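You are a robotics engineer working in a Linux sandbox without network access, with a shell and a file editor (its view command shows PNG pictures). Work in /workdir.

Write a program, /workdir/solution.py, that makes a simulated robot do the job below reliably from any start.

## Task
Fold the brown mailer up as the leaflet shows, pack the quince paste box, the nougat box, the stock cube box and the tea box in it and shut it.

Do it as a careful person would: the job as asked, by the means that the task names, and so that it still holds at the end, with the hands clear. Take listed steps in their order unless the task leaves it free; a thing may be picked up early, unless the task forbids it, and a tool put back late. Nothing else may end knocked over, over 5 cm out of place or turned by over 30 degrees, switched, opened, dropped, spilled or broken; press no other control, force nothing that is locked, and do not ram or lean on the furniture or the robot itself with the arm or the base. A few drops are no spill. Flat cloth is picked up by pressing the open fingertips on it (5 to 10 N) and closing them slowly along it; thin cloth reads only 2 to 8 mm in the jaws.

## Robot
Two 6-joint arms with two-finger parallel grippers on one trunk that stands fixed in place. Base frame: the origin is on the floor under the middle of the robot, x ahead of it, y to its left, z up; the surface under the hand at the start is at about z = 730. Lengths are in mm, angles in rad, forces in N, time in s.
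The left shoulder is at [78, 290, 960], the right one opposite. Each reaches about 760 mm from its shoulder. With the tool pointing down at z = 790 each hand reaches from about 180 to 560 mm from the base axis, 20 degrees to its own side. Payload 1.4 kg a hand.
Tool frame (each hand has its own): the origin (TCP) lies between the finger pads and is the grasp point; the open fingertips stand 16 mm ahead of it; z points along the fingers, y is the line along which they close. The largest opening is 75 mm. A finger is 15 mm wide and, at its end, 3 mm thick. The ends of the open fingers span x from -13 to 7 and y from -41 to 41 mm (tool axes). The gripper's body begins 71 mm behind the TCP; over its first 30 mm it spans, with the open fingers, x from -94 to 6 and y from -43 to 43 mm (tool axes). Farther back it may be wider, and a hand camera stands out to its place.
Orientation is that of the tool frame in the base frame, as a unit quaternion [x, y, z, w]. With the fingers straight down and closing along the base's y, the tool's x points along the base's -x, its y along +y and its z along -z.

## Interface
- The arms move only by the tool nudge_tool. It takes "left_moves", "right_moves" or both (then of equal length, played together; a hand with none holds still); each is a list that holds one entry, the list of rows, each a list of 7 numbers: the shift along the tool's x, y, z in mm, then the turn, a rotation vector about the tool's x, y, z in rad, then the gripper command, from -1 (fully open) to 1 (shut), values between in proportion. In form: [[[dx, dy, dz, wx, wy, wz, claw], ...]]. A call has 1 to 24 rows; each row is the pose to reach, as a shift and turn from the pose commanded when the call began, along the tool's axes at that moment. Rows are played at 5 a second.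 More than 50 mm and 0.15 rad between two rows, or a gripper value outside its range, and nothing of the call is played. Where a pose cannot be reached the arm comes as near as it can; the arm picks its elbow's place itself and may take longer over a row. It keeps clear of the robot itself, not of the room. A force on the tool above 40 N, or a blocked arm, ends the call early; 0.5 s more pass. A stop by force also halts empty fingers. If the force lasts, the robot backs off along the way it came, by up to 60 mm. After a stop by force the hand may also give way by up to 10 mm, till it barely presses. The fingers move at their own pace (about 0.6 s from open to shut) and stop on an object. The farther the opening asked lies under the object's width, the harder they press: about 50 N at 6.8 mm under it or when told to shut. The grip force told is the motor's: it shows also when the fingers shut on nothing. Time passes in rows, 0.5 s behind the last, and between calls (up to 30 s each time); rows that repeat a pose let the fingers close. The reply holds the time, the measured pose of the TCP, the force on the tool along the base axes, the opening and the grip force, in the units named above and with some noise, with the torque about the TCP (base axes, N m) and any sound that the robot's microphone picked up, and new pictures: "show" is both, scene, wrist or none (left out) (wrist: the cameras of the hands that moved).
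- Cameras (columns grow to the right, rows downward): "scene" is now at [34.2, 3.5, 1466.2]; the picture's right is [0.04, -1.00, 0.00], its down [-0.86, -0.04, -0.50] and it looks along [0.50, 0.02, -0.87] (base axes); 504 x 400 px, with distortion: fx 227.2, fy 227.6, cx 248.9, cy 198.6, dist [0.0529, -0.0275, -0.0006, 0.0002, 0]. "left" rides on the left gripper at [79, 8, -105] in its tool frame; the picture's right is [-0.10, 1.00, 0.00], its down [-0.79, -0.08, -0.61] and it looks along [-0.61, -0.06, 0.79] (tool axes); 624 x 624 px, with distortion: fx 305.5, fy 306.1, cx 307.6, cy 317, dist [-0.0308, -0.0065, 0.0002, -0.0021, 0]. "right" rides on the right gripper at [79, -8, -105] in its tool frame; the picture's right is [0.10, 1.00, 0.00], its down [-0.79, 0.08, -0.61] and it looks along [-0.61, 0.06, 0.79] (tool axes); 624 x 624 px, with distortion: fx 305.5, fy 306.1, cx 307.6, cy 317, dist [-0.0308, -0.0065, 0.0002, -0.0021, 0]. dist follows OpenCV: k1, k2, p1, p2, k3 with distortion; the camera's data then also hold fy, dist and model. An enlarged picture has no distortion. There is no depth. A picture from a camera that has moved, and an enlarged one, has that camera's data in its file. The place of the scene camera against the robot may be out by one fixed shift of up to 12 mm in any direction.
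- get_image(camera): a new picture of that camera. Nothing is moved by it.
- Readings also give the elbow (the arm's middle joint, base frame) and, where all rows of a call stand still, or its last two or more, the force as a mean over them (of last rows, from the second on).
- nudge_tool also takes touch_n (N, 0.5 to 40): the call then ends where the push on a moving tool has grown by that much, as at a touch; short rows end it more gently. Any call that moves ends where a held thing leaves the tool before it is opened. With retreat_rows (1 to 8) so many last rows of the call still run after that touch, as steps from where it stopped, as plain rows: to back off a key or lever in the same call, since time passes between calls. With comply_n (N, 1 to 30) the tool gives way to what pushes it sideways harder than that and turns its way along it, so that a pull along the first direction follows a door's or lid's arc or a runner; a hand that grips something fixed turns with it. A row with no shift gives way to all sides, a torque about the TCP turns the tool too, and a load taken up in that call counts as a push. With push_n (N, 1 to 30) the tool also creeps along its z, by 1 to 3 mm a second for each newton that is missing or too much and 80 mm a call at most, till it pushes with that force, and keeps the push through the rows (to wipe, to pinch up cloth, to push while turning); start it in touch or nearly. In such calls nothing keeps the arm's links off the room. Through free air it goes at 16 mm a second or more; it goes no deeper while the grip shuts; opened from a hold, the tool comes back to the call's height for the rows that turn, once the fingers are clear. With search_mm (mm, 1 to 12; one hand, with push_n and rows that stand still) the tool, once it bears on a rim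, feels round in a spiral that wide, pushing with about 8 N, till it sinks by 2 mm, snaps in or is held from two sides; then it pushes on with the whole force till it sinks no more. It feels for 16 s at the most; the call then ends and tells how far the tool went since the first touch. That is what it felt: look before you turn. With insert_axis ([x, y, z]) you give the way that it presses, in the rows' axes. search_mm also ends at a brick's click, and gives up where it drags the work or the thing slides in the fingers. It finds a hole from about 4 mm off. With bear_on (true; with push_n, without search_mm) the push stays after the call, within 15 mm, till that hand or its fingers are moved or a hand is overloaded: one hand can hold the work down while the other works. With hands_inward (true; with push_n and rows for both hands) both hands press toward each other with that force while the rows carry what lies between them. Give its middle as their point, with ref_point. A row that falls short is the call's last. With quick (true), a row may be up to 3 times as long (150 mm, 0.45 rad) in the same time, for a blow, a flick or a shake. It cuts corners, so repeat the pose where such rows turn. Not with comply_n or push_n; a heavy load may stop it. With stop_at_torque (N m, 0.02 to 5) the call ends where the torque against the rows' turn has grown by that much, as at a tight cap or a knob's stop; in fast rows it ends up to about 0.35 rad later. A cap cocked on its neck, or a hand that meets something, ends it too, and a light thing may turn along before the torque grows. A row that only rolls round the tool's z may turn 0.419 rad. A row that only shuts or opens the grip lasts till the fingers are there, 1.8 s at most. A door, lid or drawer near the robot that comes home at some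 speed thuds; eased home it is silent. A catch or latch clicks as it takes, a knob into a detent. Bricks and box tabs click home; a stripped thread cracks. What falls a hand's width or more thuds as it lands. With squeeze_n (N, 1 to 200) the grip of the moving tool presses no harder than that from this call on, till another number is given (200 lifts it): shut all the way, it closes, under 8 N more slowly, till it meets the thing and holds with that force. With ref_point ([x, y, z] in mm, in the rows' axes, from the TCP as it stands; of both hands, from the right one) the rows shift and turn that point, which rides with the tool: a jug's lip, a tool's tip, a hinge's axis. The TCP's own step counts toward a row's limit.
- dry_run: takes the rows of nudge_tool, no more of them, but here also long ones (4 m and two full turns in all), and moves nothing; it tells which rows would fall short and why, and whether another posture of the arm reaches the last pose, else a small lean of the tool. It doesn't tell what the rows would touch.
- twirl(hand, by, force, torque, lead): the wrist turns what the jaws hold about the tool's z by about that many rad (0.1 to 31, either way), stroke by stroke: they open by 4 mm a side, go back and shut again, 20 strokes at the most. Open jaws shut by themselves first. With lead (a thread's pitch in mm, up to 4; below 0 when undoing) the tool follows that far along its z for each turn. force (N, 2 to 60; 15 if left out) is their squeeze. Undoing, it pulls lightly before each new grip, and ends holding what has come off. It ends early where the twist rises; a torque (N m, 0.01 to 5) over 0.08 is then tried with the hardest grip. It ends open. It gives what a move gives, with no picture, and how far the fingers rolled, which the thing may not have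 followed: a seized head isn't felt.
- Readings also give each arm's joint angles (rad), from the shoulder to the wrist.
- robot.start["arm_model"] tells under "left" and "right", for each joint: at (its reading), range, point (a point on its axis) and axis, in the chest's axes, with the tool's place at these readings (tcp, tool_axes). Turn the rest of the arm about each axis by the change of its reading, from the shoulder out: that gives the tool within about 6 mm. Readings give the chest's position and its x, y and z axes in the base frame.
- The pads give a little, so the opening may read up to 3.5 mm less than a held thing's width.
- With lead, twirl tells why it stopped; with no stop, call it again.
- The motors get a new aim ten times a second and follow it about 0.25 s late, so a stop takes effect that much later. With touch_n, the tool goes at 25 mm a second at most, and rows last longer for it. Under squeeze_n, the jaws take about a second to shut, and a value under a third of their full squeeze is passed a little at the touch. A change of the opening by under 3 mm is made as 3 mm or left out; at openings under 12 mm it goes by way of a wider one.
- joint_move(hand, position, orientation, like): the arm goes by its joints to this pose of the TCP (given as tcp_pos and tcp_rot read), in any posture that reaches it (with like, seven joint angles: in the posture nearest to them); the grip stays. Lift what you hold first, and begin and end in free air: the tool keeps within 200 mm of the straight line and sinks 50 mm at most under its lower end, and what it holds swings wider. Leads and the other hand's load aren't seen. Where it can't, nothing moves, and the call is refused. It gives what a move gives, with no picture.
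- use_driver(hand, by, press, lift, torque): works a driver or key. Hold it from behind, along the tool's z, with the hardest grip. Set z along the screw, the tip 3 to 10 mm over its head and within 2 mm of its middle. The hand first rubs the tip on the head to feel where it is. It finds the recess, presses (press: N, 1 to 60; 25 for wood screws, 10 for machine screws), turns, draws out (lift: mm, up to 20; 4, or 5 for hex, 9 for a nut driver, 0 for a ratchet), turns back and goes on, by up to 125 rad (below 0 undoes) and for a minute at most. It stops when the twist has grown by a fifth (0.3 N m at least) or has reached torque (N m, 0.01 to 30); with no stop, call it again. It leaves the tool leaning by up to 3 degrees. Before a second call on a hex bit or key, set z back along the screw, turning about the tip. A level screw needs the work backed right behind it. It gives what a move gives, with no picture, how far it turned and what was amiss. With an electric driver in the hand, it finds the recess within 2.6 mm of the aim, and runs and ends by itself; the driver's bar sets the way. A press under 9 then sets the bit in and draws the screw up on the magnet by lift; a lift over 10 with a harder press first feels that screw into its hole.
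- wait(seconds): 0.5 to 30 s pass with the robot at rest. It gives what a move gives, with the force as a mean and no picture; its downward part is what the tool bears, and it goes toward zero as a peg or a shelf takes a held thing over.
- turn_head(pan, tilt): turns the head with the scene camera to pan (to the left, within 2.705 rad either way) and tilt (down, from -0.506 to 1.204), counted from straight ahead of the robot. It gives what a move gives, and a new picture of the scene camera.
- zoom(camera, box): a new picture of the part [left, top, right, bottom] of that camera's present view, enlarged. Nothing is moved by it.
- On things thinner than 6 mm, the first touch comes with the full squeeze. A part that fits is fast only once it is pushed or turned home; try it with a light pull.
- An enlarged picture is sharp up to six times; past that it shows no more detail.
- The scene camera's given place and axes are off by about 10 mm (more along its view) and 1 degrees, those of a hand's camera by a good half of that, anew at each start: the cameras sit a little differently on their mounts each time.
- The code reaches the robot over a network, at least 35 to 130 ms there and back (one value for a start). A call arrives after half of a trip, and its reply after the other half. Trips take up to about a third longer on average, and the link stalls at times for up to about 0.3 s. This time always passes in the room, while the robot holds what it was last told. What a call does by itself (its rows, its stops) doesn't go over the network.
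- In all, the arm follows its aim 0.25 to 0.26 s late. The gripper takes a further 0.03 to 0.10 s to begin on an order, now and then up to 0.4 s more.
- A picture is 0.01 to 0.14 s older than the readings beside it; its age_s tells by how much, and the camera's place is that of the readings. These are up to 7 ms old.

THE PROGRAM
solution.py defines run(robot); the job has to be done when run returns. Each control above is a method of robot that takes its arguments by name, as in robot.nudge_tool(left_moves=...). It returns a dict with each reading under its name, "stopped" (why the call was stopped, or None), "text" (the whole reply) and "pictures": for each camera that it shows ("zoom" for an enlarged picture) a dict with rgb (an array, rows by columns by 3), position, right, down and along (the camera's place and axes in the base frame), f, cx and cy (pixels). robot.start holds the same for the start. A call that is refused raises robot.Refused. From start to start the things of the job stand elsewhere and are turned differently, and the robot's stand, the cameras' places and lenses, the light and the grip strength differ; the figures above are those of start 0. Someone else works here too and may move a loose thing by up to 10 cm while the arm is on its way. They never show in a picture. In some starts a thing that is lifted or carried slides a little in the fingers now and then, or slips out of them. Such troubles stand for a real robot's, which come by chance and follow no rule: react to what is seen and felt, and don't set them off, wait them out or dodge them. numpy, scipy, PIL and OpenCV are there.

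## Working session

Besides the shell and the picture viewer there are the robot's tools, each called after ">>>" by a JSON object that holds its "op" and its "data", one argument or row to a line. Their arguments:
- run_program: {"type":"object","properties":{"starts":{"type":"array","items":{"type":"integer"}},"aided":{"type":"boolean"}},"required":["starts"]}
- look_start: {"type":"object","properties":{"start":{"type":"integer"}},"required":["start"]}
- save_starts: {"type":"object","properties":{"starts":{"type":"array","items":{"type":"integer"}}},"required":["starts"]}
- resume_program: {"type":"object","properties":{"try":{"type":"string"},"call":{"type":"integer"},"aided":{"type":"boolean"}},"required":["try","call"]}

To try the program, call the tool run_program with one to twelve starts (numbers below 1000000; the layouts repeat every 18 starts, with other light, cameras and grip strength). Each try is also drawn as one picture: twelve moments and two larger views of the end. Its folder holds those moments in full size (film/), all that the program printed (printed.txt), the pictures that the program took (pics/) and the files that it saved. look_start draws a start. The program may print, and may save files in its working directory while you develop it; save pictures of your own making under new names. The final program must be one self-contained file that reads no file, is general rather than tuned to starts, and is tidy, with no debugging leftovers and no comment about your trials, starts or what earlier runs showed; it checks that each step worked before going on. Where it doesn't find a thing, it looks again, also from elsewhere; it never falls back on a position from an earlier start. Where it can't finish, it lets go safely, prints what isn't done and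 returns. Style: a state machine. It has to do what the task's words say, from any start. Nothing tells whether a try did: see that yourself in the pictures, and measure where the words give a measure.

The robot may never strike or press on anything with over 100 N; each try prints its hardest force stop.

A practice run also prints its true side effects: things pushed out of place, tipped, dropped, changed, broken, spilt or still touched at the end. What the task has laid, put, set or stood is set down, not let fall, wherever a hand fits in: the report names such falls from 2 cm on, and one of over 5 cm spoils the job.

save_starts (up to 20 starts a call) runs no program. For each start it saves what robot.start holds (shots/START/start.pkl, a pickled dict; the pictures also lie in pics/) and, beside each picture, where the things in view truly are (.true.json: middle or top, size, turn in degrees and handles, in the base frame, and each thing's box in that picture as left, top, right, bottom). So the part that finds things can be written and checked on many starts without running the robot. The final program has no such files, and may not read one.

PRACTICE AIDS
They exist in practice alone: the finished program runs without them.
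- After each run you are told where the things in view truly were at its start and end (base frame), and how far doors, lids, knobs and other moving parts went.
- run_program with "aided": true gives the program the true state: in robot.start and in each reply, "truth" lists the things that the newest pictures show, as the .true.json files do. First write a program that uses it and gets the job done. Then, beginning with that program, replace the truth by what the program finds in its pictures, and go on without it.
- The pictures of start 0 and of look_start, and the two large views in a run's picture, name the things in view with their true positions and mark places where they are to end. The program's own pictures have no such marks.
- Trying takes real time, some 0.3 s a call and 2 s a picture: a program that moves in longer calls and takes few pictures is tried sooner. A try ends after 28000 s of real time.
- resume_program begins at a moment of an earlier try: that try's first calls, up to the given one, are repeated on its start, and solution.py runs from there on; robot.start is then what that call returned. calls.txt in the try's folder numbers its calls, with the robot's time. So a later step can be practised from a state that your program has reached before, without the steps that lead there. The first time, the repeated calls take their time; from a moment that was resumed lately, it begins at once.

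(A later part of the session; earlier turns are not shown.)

```bash
cd /workdir/dev; for f in g_job0.py z_dev.py y_shift.py y_prim.py y_roll.py y_side.py; do echo "#### $f"; cat $f; done
```

```text
#### g_job0.py

def tilted(azimuth, tilt, roll=0.0):
    """Tool leaning from straight down toward the azimuth (degrees), then rolled about its own z."""
    return rot(np.array([sind(azimuth), -cosd(azimuth), 0]) * math.radians(tilt)) @ DOWN @ rot([0, 0, math.radians(roll)])


class Job:
    def __init__(self, robot):
        self.rig = Rig(robot)
        self.base = None

    def park_pose(self, hand):
        return pose(DOWN, (290, 470 * SIDE[hand], 960))

    def park(self, *hands):
        self.rig.play(*[self.rig.track(h).swing(self.park_pose(h), 75) for h in hands or SIDE])

    def survey(self):
        rig = self.rig
        self.park()
        view = rig.look([(150, -650, TABLE), (150, 650, TABLE), (800, -650, TABLE), (800, 650, TABLE)])
        base, score = spot_blank(view)
        view = rig.look(carry(base, RIM), 40)
        rig.eye, self.base, share = settle_eye(view, base)
        print('blank', self.base[:3, 3], math.degrees(yaw_of(self.base)), score, share)

    def calibrate(self):
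        rig = self.rig
        x, y = carry(self.base, (*BLANK_MIDDLE, 0))[:2]
        x = min(x, 440)
        for hand, s in SIDE.items():
            views = []
            for dx, dy, z, azimuth, tilt, roll in ((-120, 60, 900, 0, 0, 0), (-30, 170, 850, 0, 0, 85), (-70, 190, 810, -90, 50, 0),
                                                   (-160, 40, 820, -20, 45, 70), (-60, -60, 830, -90, 15, -60),
                                                   (-140, 0, 820, 0, 35, -50), (-30, 60, 840, -150, 25, 10),
                                                   (-90, 20, 800, 0, 0, 20)):
                try:
                    track = rig.track(hand).swing(pose(tilted(s * azimuth, tilt, s * roll), (max(x + dx, 310), y + s * dy, z)))
                except Trouble as e:
                    print(e)
                    continue
                balls = [track.arm.balls(q, 75) for q, _, _ in track.rows]
                if min(body_room(b) for b in balls) < 25 or min((b[:, 2] - b[:, 3]).min() for b in balls) < TABLE + 35:
                    print('skip', dx, dy); continue
                rig.play(track.hold(2), show="wrist")
                views.append(rig.hand_view(hand))
                views[-1].base = self.base
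                keep(views[-1].rgb, hand); print(rig.lag(hand), end='')
            self.park(hand)
            print(hand, calibrate(rig.arms[hand], views), [len(v.rim[0]) for v in views])

    def at(self, u, v, w):
        return carry(self.base, (u, v, w - HALF))

    def way(self, u, v, w):
        return self.base[:3, :3] @ np.array([u, v, w], float)

    def grip(self, R, point, place):
        """The tool pose with orientation R that puts this point of the tool at the place."""
        return pose(R, place - R @ np.array(point, float))

    def room(self, arm, q, opening):
        """Clearance of an arm at these joints from all that is known to stand about."""
        balls, other = arm.balls(q, opening), self.rig.arms[OTHER[arm.hand]]
        return min(body_room(balls), (balls[:, 2] - balls[:, 3]).min() - TABLE - 10,
                   room_between(balls, other.balls(other.q, other.opening)) - 10,
                   *room_to_panels(balls, panel_poses(self.base, self.angles)).values())

    def reach(self, hand, goal, opening):
        """A track through free air to the pose."""
        arm = self.rig.arms[hand]
        end, miss = arm.solve(goal)
        if miss > 3:
            raise Trouble(f"the {hand} hand cannot reach {goal[:3, 3].round()}")
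        wide = max(opening, arm.opening)
        ends = [(q, self.room(arm, q, wide)) for q in (arm.q, end)]

        def lack(path):
            worst = 0.0
            for a, b in zip(path, path[1:]):
                for q in np.linspace(a, b, 2 + int(np.abs(b - a).max() / 0.09))[1:]:
                    need = min(25, *[room - 3 + 25 * np.abs(q - at).max() for at, room in ends])
                    worst = max(worst, need - self.room(arm, q, wide))
                    if worst > best[0]:
                        return worst
            return worst

        def ways_off(q):
            T = arm.tool(q)
            steps = [UP * h + np.array([0, arm.side * y, 0]) - T[:3, 2] * back for h, y, back in
                     ((0, 0, 70), (90, 0, 0), (40, 90, 30), (170, 40, 0), (60, 190, 0))]
            return [[]] + [[arm.solve(shifted(T, d), q)[0]] for d in steps]

        aside = [[]] + [[arm.solve(pose(tilted(0, 25), (x, arm.side * y, z)))[0]] for x, y, z in ((300, 330, 930), (330, 180, 1020))]
        paths = [[arm.q, *a, *m, *b, end] for a in ways_off(arm.q) for m in aside for b in ways_off(end)]
        best = (np.inf, None)
        for path in sorted(paths, key=lambda p: (np.abs(np.diff(p, axis=0)) * (2, 2, 2, 1, 1, 0.5)).max(1).sum() + 0.05 * len(p)):
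            best = min(best, (lack(path), path), key=lambda found: found[0])
            if best[0] == 0:
                break
        if best[0] > 15:
            raise Trouble(f"the {hand} hand finds no free way to {goal[:3, 3].round()}")
        track = self.rig.track(hand)
        for q in best[1][1:]:
            track.swing(q, opening)
        return track
#### z_dev.py

# ================================================================ development harness
import pickle, time, os
from PIL import Image
np.set_printoptions(precision=1, suppress=True, linewidth=190)
SHORT = {'front wall':'front','back wall':'back','lid':'lid','tuck flap':'tuck'}
for _h in SIDE:
    SHORT.update({_h+' outer wall':_h+' outer',_h+' wall top':_h+' top',_h+' inner wall':_h+' inner',_h+' lid wing':_h+' wing',_h+' front ear':_h+' front ear',_h+' back ear':_h+' back ear'})
def abbr(n): return n.replace('left ','L').replace('right ','R').replace('front ear','fe').replace('back ear','be')
class Counted:
    def __init__(s, robot, n=0):
        s.r = robot; s.n = n; s.start = robot.start; s.Refused = robot.Refused; s.ang = {}; s.truth = {}; s.last = robot.start
    def __getattr__(s, name):
        f = getattr(s.r, name)
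        def g(**k):
            s.n += 1
            r = f(**k)
            if r.get('truth') and r.get('pictures'): s.last = r
            ex = [l for l in r['text'].split('\n') if not l.startswith(('left_','right_','time','chest','head','left joints','right joints')) and l.strip() and name!='dry_run']
            if ex and name not in ('zoom','get_image'): print('   <%d>'%s.n, ' | '.join(ex)[:300])
            return r
        return g
def truth(reply):
    th = {t['name']: t for t in reply.get('truth', [])}
    return th, {SHORT[n[13:]]: t['now'] for n, t in th.items() if 'now' in t}
def say(rig, tag=''):
    th, ang = truth(rig.robot.last); m = th.get('brown mailer', {})
    print(f'[{rig.robot.n}] {tag}', m.get('centre'), m.get('yaw'), m.get('tilt'), ' '.join(f'{abbr(n)}={a:.0f}' for n, a in sorted(ang.items()) if abs(a) > 1.2))
def sketch(view, im, base=None, ang={}, col=(0,255,255)):
    for n, T in panel_poses(base, ang).items():
        P = np.array(PANELS[n][3], float); P = np.c_[P, np.zeros(len(P))]
        cv2.polylines(im, [np.round(view.project(carry(T, P)) * 8).astype('i4')], True, col, 1, cv2.LINE_AA, 3)
SHOTS = []
def keep(im, tag):
    im = (255 * (im / 255.) ** .75).astype('u1'); cv2.putText(im, tag, (4, 16), 0, .55, (255, 255, 0), 2); SHOTS.append(cv2.resize(im, (int(400*im.shape[1]/im.shape[0]),400), interpolation=cv2.INTER_AREA))
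def snap(rig, tag, P, margin=120):
    v = rig.look(np.array(P, float), margin); keep(v.rgb, f'{rig.robot.n} {tag}'); say(rig, tag); return v
def wsnap(rig, hand, tag):
    r = rig.robot.get_image(camera=hand); keep(r['pictures'][hand]['rgb'][60:460,60:564], f'{rig.robot.n} {tag} {hand}'); say(rig, tag)
def sheets(per=12, cols=4):
    for k in range(0, len(SHOTS), per):
        S = [cv2.resize(s, (440, 350), interpolation=cv2.INTER_AREA) for s in SHOTS[k:k + per]]; S += [S[0] * 0] * (-len(S) % cols)
        Image.fromarray(np.vstack([np.hstack(S[i:i + cols]) for i in range(0, len(S), cols)])).save(f'sheet{k // per}.png')
def checkpoint(job, name):
    r = job.rig.robot; job.rig.robot = None; rep = job.rig.reply
    job.rig.reply = {k: v for k, v in rep.items() if k != 'pictures'}
    def plain(o): return dict(o.__dict__)
    st = dict(job=dict(plain(job), rig=None), rig=dict(plain(job.rig), arms=None), arms={h: plain(a) for h, a in job.rig.arms.items()}, n=r.n)
    pickle.dump(st, open(f'ck_{name}.pkl', 'wb')); job.rig.robot = r; job.rig.reply = rep; print(f'CHECKPOINT {name} call {r.n}')
def restore(cls, robot, path):
    st = pickle.load(open(path, 'rb'))
    def mk(c, d): o = c.__new__(c); o.__dict__.update(d); return o
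    job = mk(cls, st['job']); job.rig = mk(Rig, st['rig']); job.rig.arms = {h: mk(Arm, d) for h, d in st['arms'].items()}
    for a in job.rig.arms.values():
        a.force = wrench(a.__dict__.get('force', np.zeros(3))); a.__dict__.setdefault('sent', a.q)
    job.rig.robot = Counted(robot, st['n']); return job
def wzoom(rig, hand, tag, P, half=60):
    arm = rig.arms[hand]; lens = {k: v for k, v in dict(f=305.5, cx=307.6, cy=317).items()}
    c = project(lens, rig.where(hand) @ arm.lens, np.array(P, float))
    r = rig.robot.zoom(camera=hand, box=[int(c[0] - half), int(c[1] - half * .8), int(c[0] + half), int(c[1] + half * .8)])
    keep(r['pictures']['zoom']['rgb'], f'{rig.robot.n} {tag}')
def tell(job, hand, tag, pic=1, P=((0, 200, 20), (0, -100, 20), (0, 60, 200)), point=(0, 0, 16), margin=60):
    rig = job.rig; B = job.base[:3, :3]
    p = carry(inv(job.base) @ rig.where(hand), point) + [0, 0, HALF]
    print(tag, 'tip', p.round(), 'lag', (rig.lag(hand) @ B).round(), 'F', (np.array(rig.reply[hand + '_contact_force']) @ B).round(), end=' ')
    v = rig.look(np.array([job.at(*p) for p in P]), margin); say(rig)
    if pic: keep(v.rgb, f'{rig.robot.n} {tag}')
    return v
#### y_shift.py
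def shift(job, hand, su, sv, goal, N=3.0, W=14, tilt=9, flip=1, lean=1):
    rig = job.rig
    base = job.base
    R = axes(np.array([lean * su * sind(tilt), 0, -cosd(tilt)]), x=np.array([0, -flip, 0.]))
    low = -np.sign(R[2, 1]); key = (0, low * (W / 2 + 1.4), 16)
    local = lambda du, w: job.grip(R, key, np.array([su * 91.7 + du, sv * 29.5, w - HALF]))
    rig.play(rig.track(hand).swing(base @ local(0, 50), W).line(base @ local(0, 10), step=12).hold(2))
    rig.play(rig.track(hand).line(base @ local(0, 1), step=3).press((0, 0, -N), 2).line(base @ local(-6, 1), base @ local(6, 1), base @ local(0, 1), step=3).hold(2))
    mid = pose(None, (*BLANK_MIDDLE, 0))
    d, a = gap(base @ mid, goal @ mid); n = int(max(d, a * 120) / 6) + 1
    P = [blend(base @ mid, goal @ mid, i / n) @ inv(mid) @ local(0, 1) for i in range(n + 1)]
    t = rig.track(hand)
    for A, B in zip(P, P[1:]):
        t.line(B, force=0.5 * N * unit(carry(B, key) - carry(A, key)) - N * UP)
    rig.play(t.hold(2))
    rig.play(rig.track(hand).press((0, 0, 0), 2).line(goal @ local(0, 60), step=15)); job.park(hand)
    view = snap(rig, 'after', carry(goal, RIM), 60)
    b, score = spot_blank(view); job.base, share = fit_blank(view, b)
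    print('goal', goal[:2, 3], math.degrees(yaw_of(goal)), 'got', job.base[:2, 3], math.degrees(yaw_of(job.base)), share)
#### y_prim.py
def pin(job, hand, u, v, azimuth, pitch, xdir, N, H=0):
    rig, at, way = job.rig, job.at, job.way
    R = axes(way(cosd(azimuth) * cosd(pitch), sind(azimuth) * cosd(pitch), -sind(pitch)), x=way(*xdir))
    P = lambda w: job.grip(R, (0, 0, 16), at(u, v, w))
    rig.play(rig.track(hand).swing(P(70), 0).line(P(12), step=15).hold(1).line(P(4), step=3).press(way(H * cosd(azimuth), H * sind(azimuth), -N)).hold(1))
def unpin(job, hand, back=(0, 0, 70)):
    rig = job.rig; T = rig.arms[hand].tool()
    rig.play(rig.track(hand).press((0, 0, 0)).line(shifted(T, UP * 10), shifted(T, job.way(*back))))
def pry(job, hand, e, out, xdir, radius, H, V, angles, a=80, W=50):
    rig, at, way = job.rig, job.at, job.way; out = np.array(out, float)
    R = axes(way(*(-out * cosd(a)), -sind(a)), x=way(*xdir)); low = -np.sign(R[2, 1]); pt = (0, low * W / 2, 16)
    tip = lambda d, w: job.grip(R, pt, at(*(e + out * d), w + 3 * cosd(a)))
    rig.play(rig.track(hand).swing(tip(10, 50), W).line(tip(6, 7), step=12).line(tip(6, 1), step=3).hold(1).line(tip(-9, 1), step=3).hold(1))
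    rig.play(rig.track(hand).line(tip(-4, 1), force=way(*(-out * 4), -1)).press(way(*(-out * H), -1), 3).hold(1))
    view = [(*e, 0), (*(e - out * 100), 30)]
    tell(job, hand, 'load', 0, view, pt)
    arc = lambda th, sink=5: tip((radius - sink) * cosd(th) - radius, 1 + (radius - sink) * sind(th))
    for th in angles:
        f = V * min(1, th / 14)
        rig.play(rig.track(hand).line(arc(th), step=3, force=way(*(-out * (H * cosd(th) + f * sind(th))), f * cosd(th) - H * sind(th))))
        tell(job, hand, f'pry{th}', th == angles[-1], view, pt)
    rig.play(rig.track(hand).press((0, 0, 0), 3).line(arc(th, -15), tip(20, radius), tip(20, 90), step=10)); tell(job, hand, 'rel', 1, view, pt)
def lift_lid(job, hand, xdir, H=10, a=80, W=50, top=105):
    rig, at, way = job.rig, job.at, job.way
    R = axes(way(0, -cosd(a), -sind(a)), x=way(*xdir)); low = -np.sign(R[2, 1]); pt = (0, low * W / 2, 16)
    tip = lambda v, w: job.grip(R, pt, at(0, v, w + 3 * cosd(a)))
    t = rig.track(hand).swing(tip(285, 50), W).line(tip(281, 7), step=12).line(tip(281, 1), step=3).hold(1).line(tip(266, 1), step=3).hold(1)
    t.line(tip(271, 1), force=way(0, -4, -1)).press(way(0, -H, -1), 2).hold(1)
    for h in np.arange(7, top + 1, 7):
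        v = 271 - h * h / 330; c = unit([v - 85, h])
        t.line(tip(v, h), force=way(0, -H * c[0] - 1.5 * c[1], 1.5 * c[0] - H * c[1]))
    rig.play(t); tell(job, hand, 'top', 1, point=pt)
    rig.play(rig.track(hand).press((0, 0, 0), 3).line(tip(275, top + 5), tip(330, top + 5), step=10)); tell(job, hand, 'rel', 1, point=pt)
def lift_base(job, hand, xdir, H=10, V=2, a=80, W=50, top=70, u=35):
    rig, at, way = job.rig, job.at, job.way
    R = axes(way(0, cosd(a), -sind(a)), x=way(*xdir)); low = -np.sign(R[2, 1]); pt = (0, low * W / 2, 16)
    tip = lambda v, w: job.grip(R, pt, at(u, v, w + 3 * cosd(a)))
    t = rig.track(hand).swing(tip(-123, 50), W).line(tip(-119, 7), step=12).line(tip(-119, 1), step=3).hold(1).line(tip(-104, 1), step=3).hold(1)
    t.line(tip(-109, 1), force=way(0, 4, -1)).press(way(0, H, -1), 2).hold(1)
    arc = lambda th, r=165: tip(56.5 - r * cosd(th), 1 + r * sind(th))
    for th in np.arange(2.5, top + 1, 2.5):
        f = V * min(1, th / 15)
        t.line(arc(th), force=way(0, H * cosd(th) + f * sind(th), f * cosd(th) - H * sind(th)))
        if th % 10 == 0: rig.play(t); tell(job, hand, f'lift{th}', th in (30, 70), point=pt); t = rig.track(hand)
    rig.play(rig.track(hand).line(arc(top - 15), force=way(0, 5 * cosd(top - 15), -5 * sind(top - 15)), step=10).line(arc(top - 30, 170), force=(0, 0, 0), step=10).line(arc(top - 30, 240))); tell(job, hand, 'rel', 1, point=pt)
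#### y_roll.py
def pin2(job, hand, u, v, pitch, N, H=0, lean=0.2):
    rig, at, way = job.rig, job.at, job.way
    R = axes(way(-lean, -cosd(pitch), -sind(pitch)), x=way(1, 0, 0))
    P = lambda w: job.grip(R, (0, 0, 16), at(u, v, w))
    rig.play(rig.track(hand).swing(P(70), 0).line(P(12), step=15).hold(1).line(P(4), step=3).press(way(0, -H, -N)).hold(1))
def hold_front(job, be, al, lean=27, u=0, r=24):
    d = np.array([0, -cosd(al), sind(al)]); P = np.array([u, 56.5 - 113 * cosd(be), HALF + 113 * sind(be)]) + r * d
    R = axes(job.way(*(-d * cosd(lean) - np.array([sind(lean), 0, 0]))), x=job.way(1, 0, 0))
    return job.grip(R, (0, 0, 16), job.at(*P))
def load_front(job, al, fv, fw, M=0, r=24):
    F = np.array([0, fv, fw]); m = np.cross(-r * np.array([0, -cosd(al), sind(al)]), F) + np.array([-M, 0, 0])
    return np.r_[job.way(*F), job.way(*m)]
def roll_rows(job, t, angles):
    for be in angles:
        H = min(10, be / 9, 10 - (be - 110) / 10); V = 2.7
        t.line(hold_front(job, be, min(be, 132)), step=12, force=load_front(job, be, H * cosd(be) + V * sind(be), V * cosd(be) - H * sind(be)))
    return t
def unroll_rows(job, t):
    for be in (130, 120, 110, 100, 90, 80):
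        f = (be - 80) / 60; t.line(hold_front(job, be, be), step=12, force=load_front(job, be, f * (8 * cosd(be) + 2 * sind(be)), f * (2 * cosd(be) - 8 * sind(be))))
    return t
#### y_side.py
def grip_front(job, al, xs, u, lean=27, r=24, base=None):
    base = job.base if base is None else base
    d = np.array([0, -cosd(al), sind(al)])
    R = axes(-d * cosd(lean) - np.array([xs * sind(lean), 0, 0]), x=np.array([xs, 0., 0]))
    return base @ job.grip(R, (0, 0, 16), np.array([u, -56.5, 0]) + r * d)
def side_tool(s, pitch, yaw):
    """Tool from side s, pitched down, its tail swung toward the front by yaw; camera toward the front."""
    R = axes(np.array([-s * cosd(pitch), 0, -sind(pitch)]), x=np.array([0, -1., 0]))
    return R @ rot([0, -math.radians(yaw), 0])
def ear_pose(job, s, end, wall, e, r=38, h=24, pitch=45, yaw=25, off=6.5):
    a, n = r * cosd(e) + off * sind(e), r * sind(e) - off * cosd(e)
    P = np.array([s * (95 + a), end * (56.5 + h * cosd(wall) - n * sind(wall)), h * sind(wall) + n * cosd(wall)])
    return job.base @ job.grip(side_tool(s, pitch, yaw), (0, 0, 14), P)
def ear_force(job, s, end, wall, e, f):
    return f * job.way(-s * sind(e), -end * cosd(e) * sind(wall), cosd(e) * cosd(wall))
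def flap_pose(job, s, to, ti, r, v, pitch, yaw, W=0, off=3.5):
    """Tip of the inner finger on the inner wall, r from its crease; to, ti: angles of outer and inner wall from flat."""
    tm = (to + ti) / 2
    u = 98.2 + 57.2 * cosd(to) + 6.8 * cosd(tm) + r * cosd(ti) + off * sind(ti)
    w = 57.2 * sind(to) + 6.8 * sind(tm) + r * sind(ti) - off * cosd(ti)
    R = side_tool(s, pitch, yaw); k = -s * np.sign(R[0, 1]) if abs(R[0, 1]) > 0.1 else 1
    return job.base @ job.grip(R, (0, k * (W / 2 + 1.5), 15), np.array([s * u, v, w]))
def hold_load(job, al, N, M, base=None, r=24):
    B = (job.base if base is None else base)[:3, :3]
    F = np.array([0, 0, -N]); m = np.cross(-r * np.array([0, -cosd(al), sind(al)]), F) + np.array([-M, 0, 0])
    return np.r_[B @ F, B @ m]
def bring(job, hand, xs, u, goal, al=90):
    rig = job.rig; up = lambda B: shifted(B, UP * 8)
    t = rig.track(hand).line(grip_front(job, al, xs, u, base=up(job.base)), force=np.zeros(6))
    n = int(max(gap(job.base, goal)[0] / 20, gap(job.base, goal)[1] / 0.08)) + 1
    for i in range(1, n + 1):
        t.line(grip_front(job, al, xs, u, base=up(blend(job.base, goal, i / n))))
    job.base = goal
    rig.play(t.hold(1).line(grip_front(job, al, xs, u), step=4).hold(1))
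def fold_ear(job, hand, end, wall, top=152):
    rig = job.rig; s = -SIDE[hand]
    yaw = lambda e: np.interp(e, (0, 150), (0, 35 if end > 0 else 15))
    P = lambda e, **k: ear_pose(job, s, end, wall, e, pitch=44, yaw=yaw(e), **k)
    A = P(0, off=24)
    t = job.reach(hand, shifted(A, job.way(s * 55, 0, 55)), 0).line(A, step=15)
    for e in np.arange(0, top + 1, top / 10):
        t.line(P(e), force=ear_force(job, s, end, wall, e, 2.2 * min(1, e / 20)))
    rig.play(t.hold(1)); tell(job, hand, f'ear{end}', 1, BOX)
    t = rig.track(hand)
    for e in (135, 115, 95, 75, 55):
        t.line(P(e), force=ear_force(job, s, end, wall, e, max(0, (e - 85) / 35)))
    rig.play(t.line(shifted(P(55), job.way(s * 55, 0, 55)))); tell(job, hand, 'out', 0, BOX)
    job.angles[hand + (' back ear' if end > 0 else ' front ear')] = 76
BOX = ((-150, -60, 0), (100, -60, 0), (100, 60, 0), (-150, 60, 0), (-100, 0, 100))
def flap_force(job, s, ti, f):
    return f * job.way(-s * sind(ti), 0, cosd(ti))
def straddle(job, s, w, v=-5, u=95.5, yaw=27):
    return job.base @ job.grip(side_tool(s, 90, yaw), (0, 0, 16), np.array([s * u, v, w]))
def raise_side(job, hand, xs, ug):
    rig = job.rig; s = -SIDE[hand]; holder = OTHER[hand]
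    P = lambda to, ti, r=40, W=0: flap_pose(job, s, to, ti, r, -12, np.clip(ti - 40, 35, 90), np.interp(ti, (0, 120), (10, 27)), W)
    A = shifted(P(0, 0), UP * 12)
    rig.play(job.reach(hand, shifted(A, job.way(s * 45, 0, 30)), 0).line(shifted(A, job.way(s * 40, 0, 0)), step=15),
             rig.track(holder).line(grip_front(job, 90, xs, ug, base=shifted(job.base, UP * 32)), force=np.zeros(6), step=10))
    rig.play(rig.track(hand).line(A, step=12).hold(1)); tell(job, hand, 'under', 1, BOX)
    rig.play(rig.track(hand).line(P(20, 26), step=8), rig.track(holder).line(grip_front(job, 91, xs, ug), step=8).press(hold_load(job, 90, 13, 160)).hold(1)); tell(job, hand, 'down', 0, BOX)
    for goal in (50, 70, 90):
        t = rig.track(hand)
        for to in np.arange(goal - 20, goal + 1, 5): t.line(P(to, to + 20), force=flap_force(job, s, to + 20, 1.9))
        rig.play(t.hold(1)); tell(job, hand, f'outer{goal}', goal != 70, BOX)
    for ti, W in ((125, 0), (140, 10), (160, 40), (180, 75), (200, 75), (220, 75)):
        rig.play(rig.track(hand).line(P(90, ti, 40, W), opening=W, step=8, force=flap_force(job, s, ti, 4.5)).hold(1)); tell(job, hand, f'inner{ti}', ti in (140, 180, 220), BOX)
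```

```bash
cd /workdir/dev; for f in x16.py x19.py x20.py x21.py x22.py r3.py r6.py; do echo "#### $f"; cat $f; done
```

```text
#### x16.py
def grasps(arm, box, places):
    for tilt in (0, 10, -10, 20, -20, 30, -30, 40, -40, 50, -50):
        for flip in (0, np.pi):
            G = pose(rot([0, math.radians(tilt), 0]) @ rot([0, 0, flip]) @ DOWN, (0, 0, 0))
            G[:3, 3] = (0, 0, -5 + 6 * abs(sind(tilt))) - G[:3, 2] * 16 + G[:3, 2] * np.array([1,1,0]) * 6
            for P in places:
                q, miss = arm.solve(box @ G)
                if miss < 1 and all(arm.solve(shifted(B @ G, UP * h))[1] < 1 for B, h in ((box, 45), (P, 0), (P, 45))):
                    yield G, P
def run(robot):
    job = restore(Job, robot, '/workdir/runs/008_start11/ck_cal.pkl'); rig = job.rig
    try:
        view = rig.look([(150, -650, TABLE), (150, 650, TABLE), (800, -650, TABLE), (800, 650, TABLE)]); keep(view.rgb, 'all')
        for name, hand, x in (('nougat box', 'right', 330), ('tea box', 'right', 470), ('stock cube box', 'left', 330), ('quince paste box', 'left', 470)):
            near = spot_box(view, name); v = rig.look(near, 75); keep(v.rgb, name)
            box = fit_box(v, name, near); print(name, box[:3, 3], math.degrees(yaw_of(box)))
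            G, P = next(grasps(rig.arms[hand], box, [flat_pose(x, SIDE[hand] * 430, a, box[2, 3]) for a in (0, np.pi)]))
            A, B = box @ G, P @ G
            rig.play(rig.track(hand).swing(shifted(A, UP * 45), 75).line(A, step=12).hold(1).hold(4, BOXES[name][1] - 8))
            print(rig.reply[hand + '_gripper_width'], rig.reply[hand + '_finger_force'])
            rig.play(rig.track(hand).line(shifted(A, UP * 35), step=15).swing(shifted(B, UP * 35)).line(B, step=10).hold(2).hold(3, 75).line(shifted(B, UP * 45)))
            job.park(hand)
        P = lambda x, y, psi: flat_pose(x, y, math.radians(psi - 90), TABLE + HALF)
        shift(job, 'left', -1, 1, P(390, 80, -95))
        checkpoint(job, 'side')
    finally:
        sheets()
#### x19.py
def run(robot):
    job = restore(Job, robot, '/workdir/runs/035_start11/ck_pinched.pkl'); rig = job.rig
    try:
        at, way = job.at, job.way
        P = lambda x, y, psi: flat_pose(x, y, math.radians(psi - 90), TABLE + HALF)
        def roll(t, be):
            H = min(10, be / 9, 10 - (be - 110) / 10); V = 2.7
            return t.line(hold_front(job, be, be), step=12, force=load_front(job, be, H * cosd(be) + V * sind(be), V * cosd(be) - H * sind(be)))
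        for goal in (45, 72, 92):
            t = rig.track('left')
            for be in (goal - 20, goal - 10, goal): roll(t, be)
            rig.play(t.hold(1))
        print('room', room_between(*[a.balls(a.q, 0) for a in rig.arms.values()]))
        unpin(job, 'right', (0, 140, 30)); job.park('right')
        for be in (102, 115, 128, 138):
            rig.play(roll(rig.track('left'), be).hold(1))
        rig.play(rig.track('left').press(load_front(job, 138, -4, -13)).hold(1)); tell(job, 'left', 'press')
        t = rig.track('left')
        for be in (130, 120, 110, 100, 90, 80):
            f = (be - 80) / 60; t.line(hold_front(job, be, be), step=12, force=load_front(job, be, f * (8 * cosd(be) + 2 * sind(be)), f * (2 * cosd(be) - 8 * sind(be))))
        rig.play(t.hold(1)); tell(job, 'left', 'back')
        for goal in (50, 20, 0):
            t = rig.track('left')
            for be in (goal + 20, goal + 10, goal):
                M = min(300, (80 - be) * 13); t.line(hold_front(job, be, 80), step=12, force=load_front(job, 80, 0, -2 - M / 113 / max(cosd(be), .5), M))
            rig.play(t.hold(1)); tell(job, 'left', f'down{goal}', goal != 20)
        checkpoint(job, 'down')
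        for al in (100, 112, 120):
            rig.play(rig.track('left').line(hold_front(job, 0, al), force=load_front(job, al, 0, -6, 300)).hold(1)); tell(job, 'left', f'front{al}', al == 120)
        rig.play(rig.track('left').line(hold_front(job, 0, 90), force=load_front(job, 90, 0, -6, 130)).hold(1)); tell(job, 'left', f'front90')
        checkpoint(job, 'up')
    finally:
        sheets()
#### x20.py
def run(robot):
    job = restore(Job, robot, '/workdir/runs/035_start11/ck_pinched.pkl'); rig = job.rig
    try:
        at, way = job.at, job.way
        rig.play(roll_rows(job, rig.track('left'), range(32, 93, 10)).hold(1))
        unpin(job, 'right', (0, 140, 30)); job.park('right')
        for n, N, wait in ((0, 12, 0), (1, 12, 0), (2, 12, 30), (3, 22, 0)):
            rig.play(roll_rows(job, rig.track('left'), (92, 102, 115, 128, 138)).press(load_front(job, 138, -3, -N)).hold(1)); tell(job, 'left', 'press', 0)
            if wait: rig.reply = rig.robot.wait(seconds=wait); tell(job, 'left', 'waited', 0)
            rig.play(unroll_rows(job, rig.track('left')).line(hold_front(job, 55, 55), step=12).hold(3)); tell(job, 'left', 'back', 0)
            rig.play(rig.track('left').line(hold_front(job, 70, 70), hold_front(job, 80, 80), step=12))
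    finally:
        sheets()
#### x21.py
def run(robot):
    job = restore(Job, robot, '/workdir/runs/039_start11/ck_free.pkl'); rig = job.rig
    try:
        at, way = job.at, job.way
        P = lambda x, y, psi: flat_pose(x, y, math.radians(psi - 90), TABLE + HALF)
        job.angles = {'front': 62, 'back': 66}
        rig.play(job.reach('right', grip_front(job, 62, 1, 45, r=85), 40).line(grip_front(job, 62, 1, 45), step=12).hold(1).hold(4, 0))
        assert rig.reply['right_gripper_width'] > 1; job.angles['front'] = 90
        rig.play(rig.track('right').line(grip_front(job, 90, 1, 45), force=hold_load(job, 90, 4, 150)))
        bring(job, 'right', 1, 45, P(400, 0, 0))
        rig.play(rig.track('right').press(hold_load(job, 90, 10, 150)).hold(1)); tell(job, 'right', 'held', 1, BOX)
        checkpoint(job, 'held')
        fold_ear(job, 'left', 1, 66)
        fold_ear(job, 'left', -1, 90)
        checkpoint(job, 'ears')
    finally:
        sheets()
#### x22.py
def run(robot):
    job = restore(Job, robot, '/workdir/runs/041_start11/ck_ears.pkl'); rig = job.rig
    try:
        raise_side(job, 'left', 1, 45); s = -1
        checkpoint(job, 'over')
        for W, w in ((55, 20), (35, 15), (20, 14), (12, 14), (6, 14)):
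            rig.play(rig.track('left').line(straddle(job, s, w, -12), opening=W, force=(0, 0, -2 * (W > 30)), step=4).hold(2)); tell(job, 'left', f'W{W}', W != 55, BOX); print(rig.reply['left_gripper_width'], rig.reply['left_finger_force'])
        checkpoint(job, 'squeezed')
    finally:
        sheets()
#### r3.py
from lib import *
exec(open('g_job0.py').read()); exec(open('y_side.py').read())
import pickle
np.set_printoptions(precision=1, suppress=True, linewidth=190)
st=pickle.load(open('/workdir/shots/11/start.pkl','rb')); A={h:Arm(h,st) for h in SIDE}
job=Job.__new__(Job); job.base=flat_pose(400,0,-math.pi/2,TABLE+HALF)
qa,m=A['left'].solve(grip_front(job,90,-1,-45)); ba=A['left'].balls(qa,3); print('hold',m,np.degrees(qa),body_room(ba))
def rep(tag,T,ang,W=0,n=3):
    q,m=A['right'].solve(T); b=A['right'].balls(q,W); R=room_to_panels(b,panel_poses(job.base,ang))
    print(tag,'miss %.0f arm %.0f body %.0f tab %.0f'%(m,room_between(b,ba),body_room(b),(b[:,2]-b[:,3]).min()-TABLE),[(k.replace('right ','R'),round(v)) for k,v in sorted(R.items(),key=lambda x:x[1])[:n]])
if __name__=='__main__':
  print(side_tool(1,90,25)[:,2])
  for end,name,wall in ((1,'right back ear',68),(-1,'right front ear',90)):
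    for pitch,yaws in ((45,(0,10,20,30,30,30)),(55,(25,)*6),(40,(20,)*6)):
        for e,yaw in zip((0,30,60,90,120,155),yaws):
            rep(f'{name} p{pitch} y{yaw} e{e}',ear_pose(job,1,end,wall,e,pitch=pitch,yaw=yaw),{'back':68,'front':90,name:e})
#### r6.py
exec(open('r3.py').read().split("if __name__")[0])
job.base=flat_pose(400,110,math.radians(-130),TABLE+HALF)
qa,m=A['left'].solve(grip_front(job,90,1,0)); ba=A['left'].balls(qa,3)
for pitch,yaws in ((35,(0,-10,-15,-20,-25)),(30,(0,0,0,-10,-10)),(42,(0,-10,-20,-30,-35))):
    for e,yaw,wall in zip((0,-30,-60,-90,-115),yaws,(66,76,80,82,82)):
        rep(f'p{pitch} y{yaw} e{e}',ear_pose(job,1,1,wall,e,pitch=pitch,yaw=yaw,off=-6.5,h=28),{'back':wall,'front':90,'right back ear':e})
job.base=flat_pose(400,0,-math.pi/2,TABLE+HALF)
qa,m=A['left'].solve(grip_front(job,90,-1,-45)); ba=A['left'].balls(qa,3)
for pitch,yaws in ((40,(-10,-10,0)),(50,(-20,-10,0))):
    for e,yaw in zip((-58,-30,0),yaws):
        rep(f'p{pitch} y{yaw} e{e}',ear_pose(job,1,1,84,e,pitch=pitch,yaw=yaw,r=44),{'back':84,'front':90,'right back ear':e})
for pitch in (45,52):
    for e,yaw in ((90,25),(120,32),(150,40)):
        rep(f'p{pitch} y{yaw} e{e}',ear_pose(job,1,1,84,e,pitch=pitch,yaw=yaw),{'back':84,'front':90,'right back ear':e,'right front ear':85})
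```

```bash
cd /workdir; ls runs/042_start11 runs/041_start11 pics start0 start0/pics; cat runs/042_start11/printed.txt | tail -40
```

```text
pics:

runs/041_start11:
calls.txt
ck_ears.pkl
ck_held.pkl
film
film.png
pics
printed.txt
sheet0.png
solution.py

runs/042_start11:
calls.txt
ck_over.pkl
ck_squeezed.pkl
film
film.png
pics
printed.txt
sheet0.png
solution.py

start0:
pics

start0/pics:
000_left.json
000_left.png
000_right.json
000_right.png
000_scene.json
000_scene.png
under tip [-205.  -11.    7.] lag [-3.  1. -1.] F [-2.  2. -2.] [123]  [397.0, -3.0, 747.0] -90.0 14 back=61 front=76 Lbe=77 Lfe=87 Louter=2
down tip [-199.  -11.   32.] lag [-3.  1. -4.] F [-2.  2. -2.] [125]  [397.0, 0.0, 731.0] -90.0 0 back=62 front=91 Lbe=77 Lfe=87 Linner=8 Louter=14 Ltop=9
outer50 tip [-155.  -14.   88.] lag [ 1. -2.  2.] F [-1.  2. -1.] [127]  [397.0, -1.0, 731.0] -90.0 0 back=62 front=91 Lbe=77 Lfe=88 Linner=7 Louter=52 Ltop=8
outer70 tip [-120.  -14.  101.] lag [ 3. -2.  1.] F [-1. -0. -1.] [129]  [397.0, -1.0, 731.0] -90.0 0 front=91 Lbe=81 Lfe=89 Linner=6 Louter=74 Ltop=7
outer90 tip [-86. -12. 103.] lag [ 1. -1. -0.] F [-3. -3.  1.] [131]  [397.0, -1.0, 731.0] -90.0 0 front=91 Lbe=91 Lfe=90 Linner=10 Louter=90 Ltop=11
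inner125 tip [-68. -14.  97.] lag [ 9. -2. -1.] F [-3. -1.  0.] [133]  [397.0, -1.0, 731.0] -90.0 0 front=91 Lbe=94 Lfe=90 Linner=13 Louter=90 Ltop=31
inner140 tip [-64. -14.  90.] lag [ 9. -2. -2.] F [-4. -2.  2.] [135]  [397.0, -1.0, 731.0] -90.0 0 back=62 front=91 Lbe=96 Lfe=90 Linner=13 Louter=90 Ltop=45
inner160 tip [-73. -13.  78.] lag [ 6. -2. -2.] F [1. 0. 4.] [137]  [397.0, -1.0, 731.0] -90.0 0 back=62 front=91 Lbe=98 Lfe=90 Linner=16 Louter=90 Ltop=59
inner180 tip [-89. -14.  63.] lag [ 3. -3. -3.] F [1. 1. 4.] [139]  [397.0, -1.0, 731.0] -90.0 0 front=91 Lbe=92 Lfe=89 Linner=45 Louter=87 Ltop=52
inner200 tip [-94. -15.  48.] lag [-1. -3. -3.] F [2. 1. 4.] [141]  [397.0, -1.0, 731.0] -90.0 0 back=61 front=91 Lbe=90 Lfe=89 Linner=80 Louter=88 Ltop=38
inner220 tip [-96. -14.  42.] lag [ 2. -2.  4.] F [ 2. -2. 10.] [143]  [397.0, -1.0, 731.0] -90.0 0 back=62 front=91 Lbe=90 Lfe=90 Linner=93 Louter=89 Ltop=31
CHECKPOINT over call 143
W55 tip [-77.  -6.  27.] lag [17.  6.  5.] F [0. 1. 2.] [145]  [397.0, -1.0, 731.0] -90.0 0 back=62 front=91 Lbe=90 Lfe=90 Linner=94 Louter=89 Ltop=28
54.8 1.0
W35 tip [-78.  -6.  24.] lag [17.  5.  8.] F [ 5. -1.  7.] [147]  [397.0, 0.0, 731.0] -90.0 0 back=62 front=91 Lbe=90 Lfe=90 Linner=110 Louter=90 Ltop=18
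47.3 53.3
W20 tip [-78.  -6.  25.] lag [17.  6.  9.] F [ 4. -0.  3.] [149]  [397.0, 0.0, 731.0] -90.0 0 back=62 front=91 Lbe=90 Lfe=90 Linner=111 Louter=90 Ltop=16
47.3 52.9
W12 tip [-78.  -6.  25.] lag [16.  6.  9.] F [ 4. -1.  4.] [151]  [397.0, 0.0, 731.0] -90.0 0 back=62 front=91 Lbe=90 Lfe=90 Linner=111 Louter=90 Ltop=16
47.1 52.6
W6 tip [-78.  -6.  25.] lag [16.  6.  9.] F [ 4. -1.  3.] [153]  [397.0, 0.0, 731.0] -90.0 0 back=62 front=91 Lbe=90 Lfe=90 Linner=111 Louter=90 Ltop=16
47.1 52.8
CHECKPOINT squeezed call 153
```

View /workdir/runs/042_start11/sheet0.png

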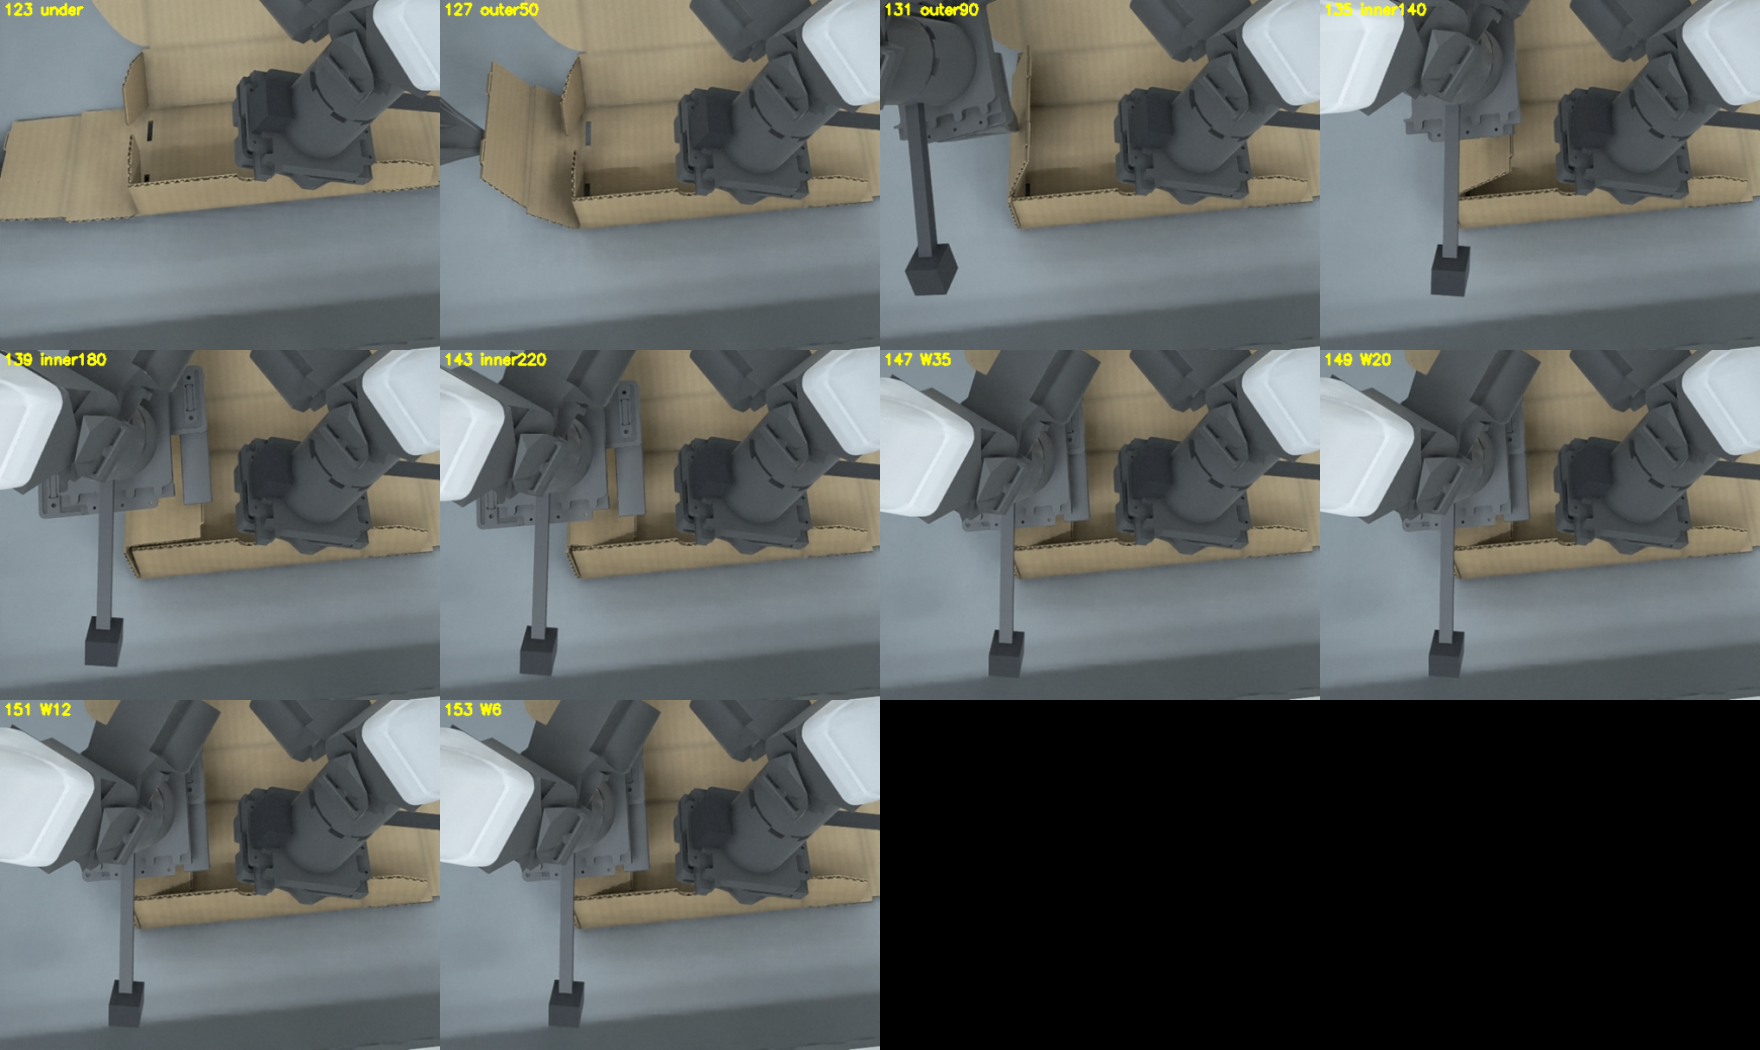

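```bash
cd /workdir/dev; cat ../runs/039_start11/solution.py | sed -n '/^def run/,$p'; cat ../runs/039_start11/printed.txt | tail; cat ../runs/041_start11/printed.txt | tail -12
```

```text
def run(robot):
    job = restore(Job, robot, '/workdir/runs/037_start11/ck_up.pkl'); rig = job.rig
    try:
        at, way = job.at, job.way
        P = lambda x, y, psi: flat_pose(x, y, math.radians(psi - 90), TABLE + HALF)
        bring(job, 'left', 1, 0, P(400, 110, -40))
        rig.play(rig.track('left').line(grip_front(job, 62, 1, 0)).hold(3, 30).line(grip_front(job, 62, 1, 0, r=90))); job.park('left'); tell(job, 'left', 'free', 1, BOX)
        checkpoint(job, 'free')
        rig.play(rig.track('left').swing(grip_front(job, 62, -1, -45, r=85), 40).line(grip_front(job, 62, -1, -45), step=12).hold(1).hold(4, 0))
        print(rig.reply['left_gripper_width'])
        rig.play(rig.track('left').line(grip_front(job, 90, -1, -45), force=hold_load(job, 90, 4, 150)))
        bring(job, 'left', -1, -45, P(400, 0, 0))
        rig.play(rig.track('left').press(hold_load(job, 90, 10, 150)).hold(1)); tell(job, 'left', 'held', 1, BOX)
        checkpoint(job, 'held')
        fold_ear(job, 'right', 1, 66)
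        fold_ear(job, 'right', -1, 90)
        checkpoint(job, 'ears')
    finally:
        sheets()
  File "<frozen runpy>", line 203, in _run_module_as_main
  File "<frozen runpy>", line 88, in _run_code
  File "solution.py", line 922, in run
    rig.play(rig.track('left').swing(grip_front(job, 62, -1, -45, r=85), 40).line(grip_front(job, 62, -1, -45), step=12).hold(1).hold(4, 0))
             ~~~~~~~~~~~~~~~~~~~~~~~^^^^^^^^^^^^^^^^^^^^^^^^^^^^^^^^^^^^^^^^
  File "solution.py", line 312, in swing
    raise Trouble(f"the {self.arm.hand} hand cannot reach {T[:3, 3].round()}")
<run_path>.Trouble: the left hand cannot reach [355. 216. 819.]
held tip [ 45. -56.  26.] lag [-0.  0.  0.] F [-0. -1. 11.] [111]  [401.0, 4.0, 731.0] -90.0 0 back=66 front=89
CHECKPOINT held call 111
ear1 tip [-64.  50.  35.] lag [-1.  4.  3.] F [-1.  0.  1.] [114]  [401.0, 4.0, 731.0] -89.0 0 back=61 front=89 Lbe=149
out tip [-174.   43.   88.] lag [1. 1. 0.] F [ 0. -0. -2.] [116]  [401.0, 4.0, 731.0] -89.0 0 front=89 Lbe=77
ear-1 tip [-65. -34.  23.] lag [-1. -1. -1.] F [-1.  2. -2.] [118]  [401.0, 3.0, 731.0] -89.0 0 back=61 front=89 Lbe=77 Lfe=167
out tip [-177.  -28.   79.] lag [-2.  1. -0.] F [ 1. -0. -2.] [120]  [401.0, 3.0, 731.0] -89.0 0 back=61 front=89 Lbe=77 Lfe=87
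CHECKPOINT ears call 120
```

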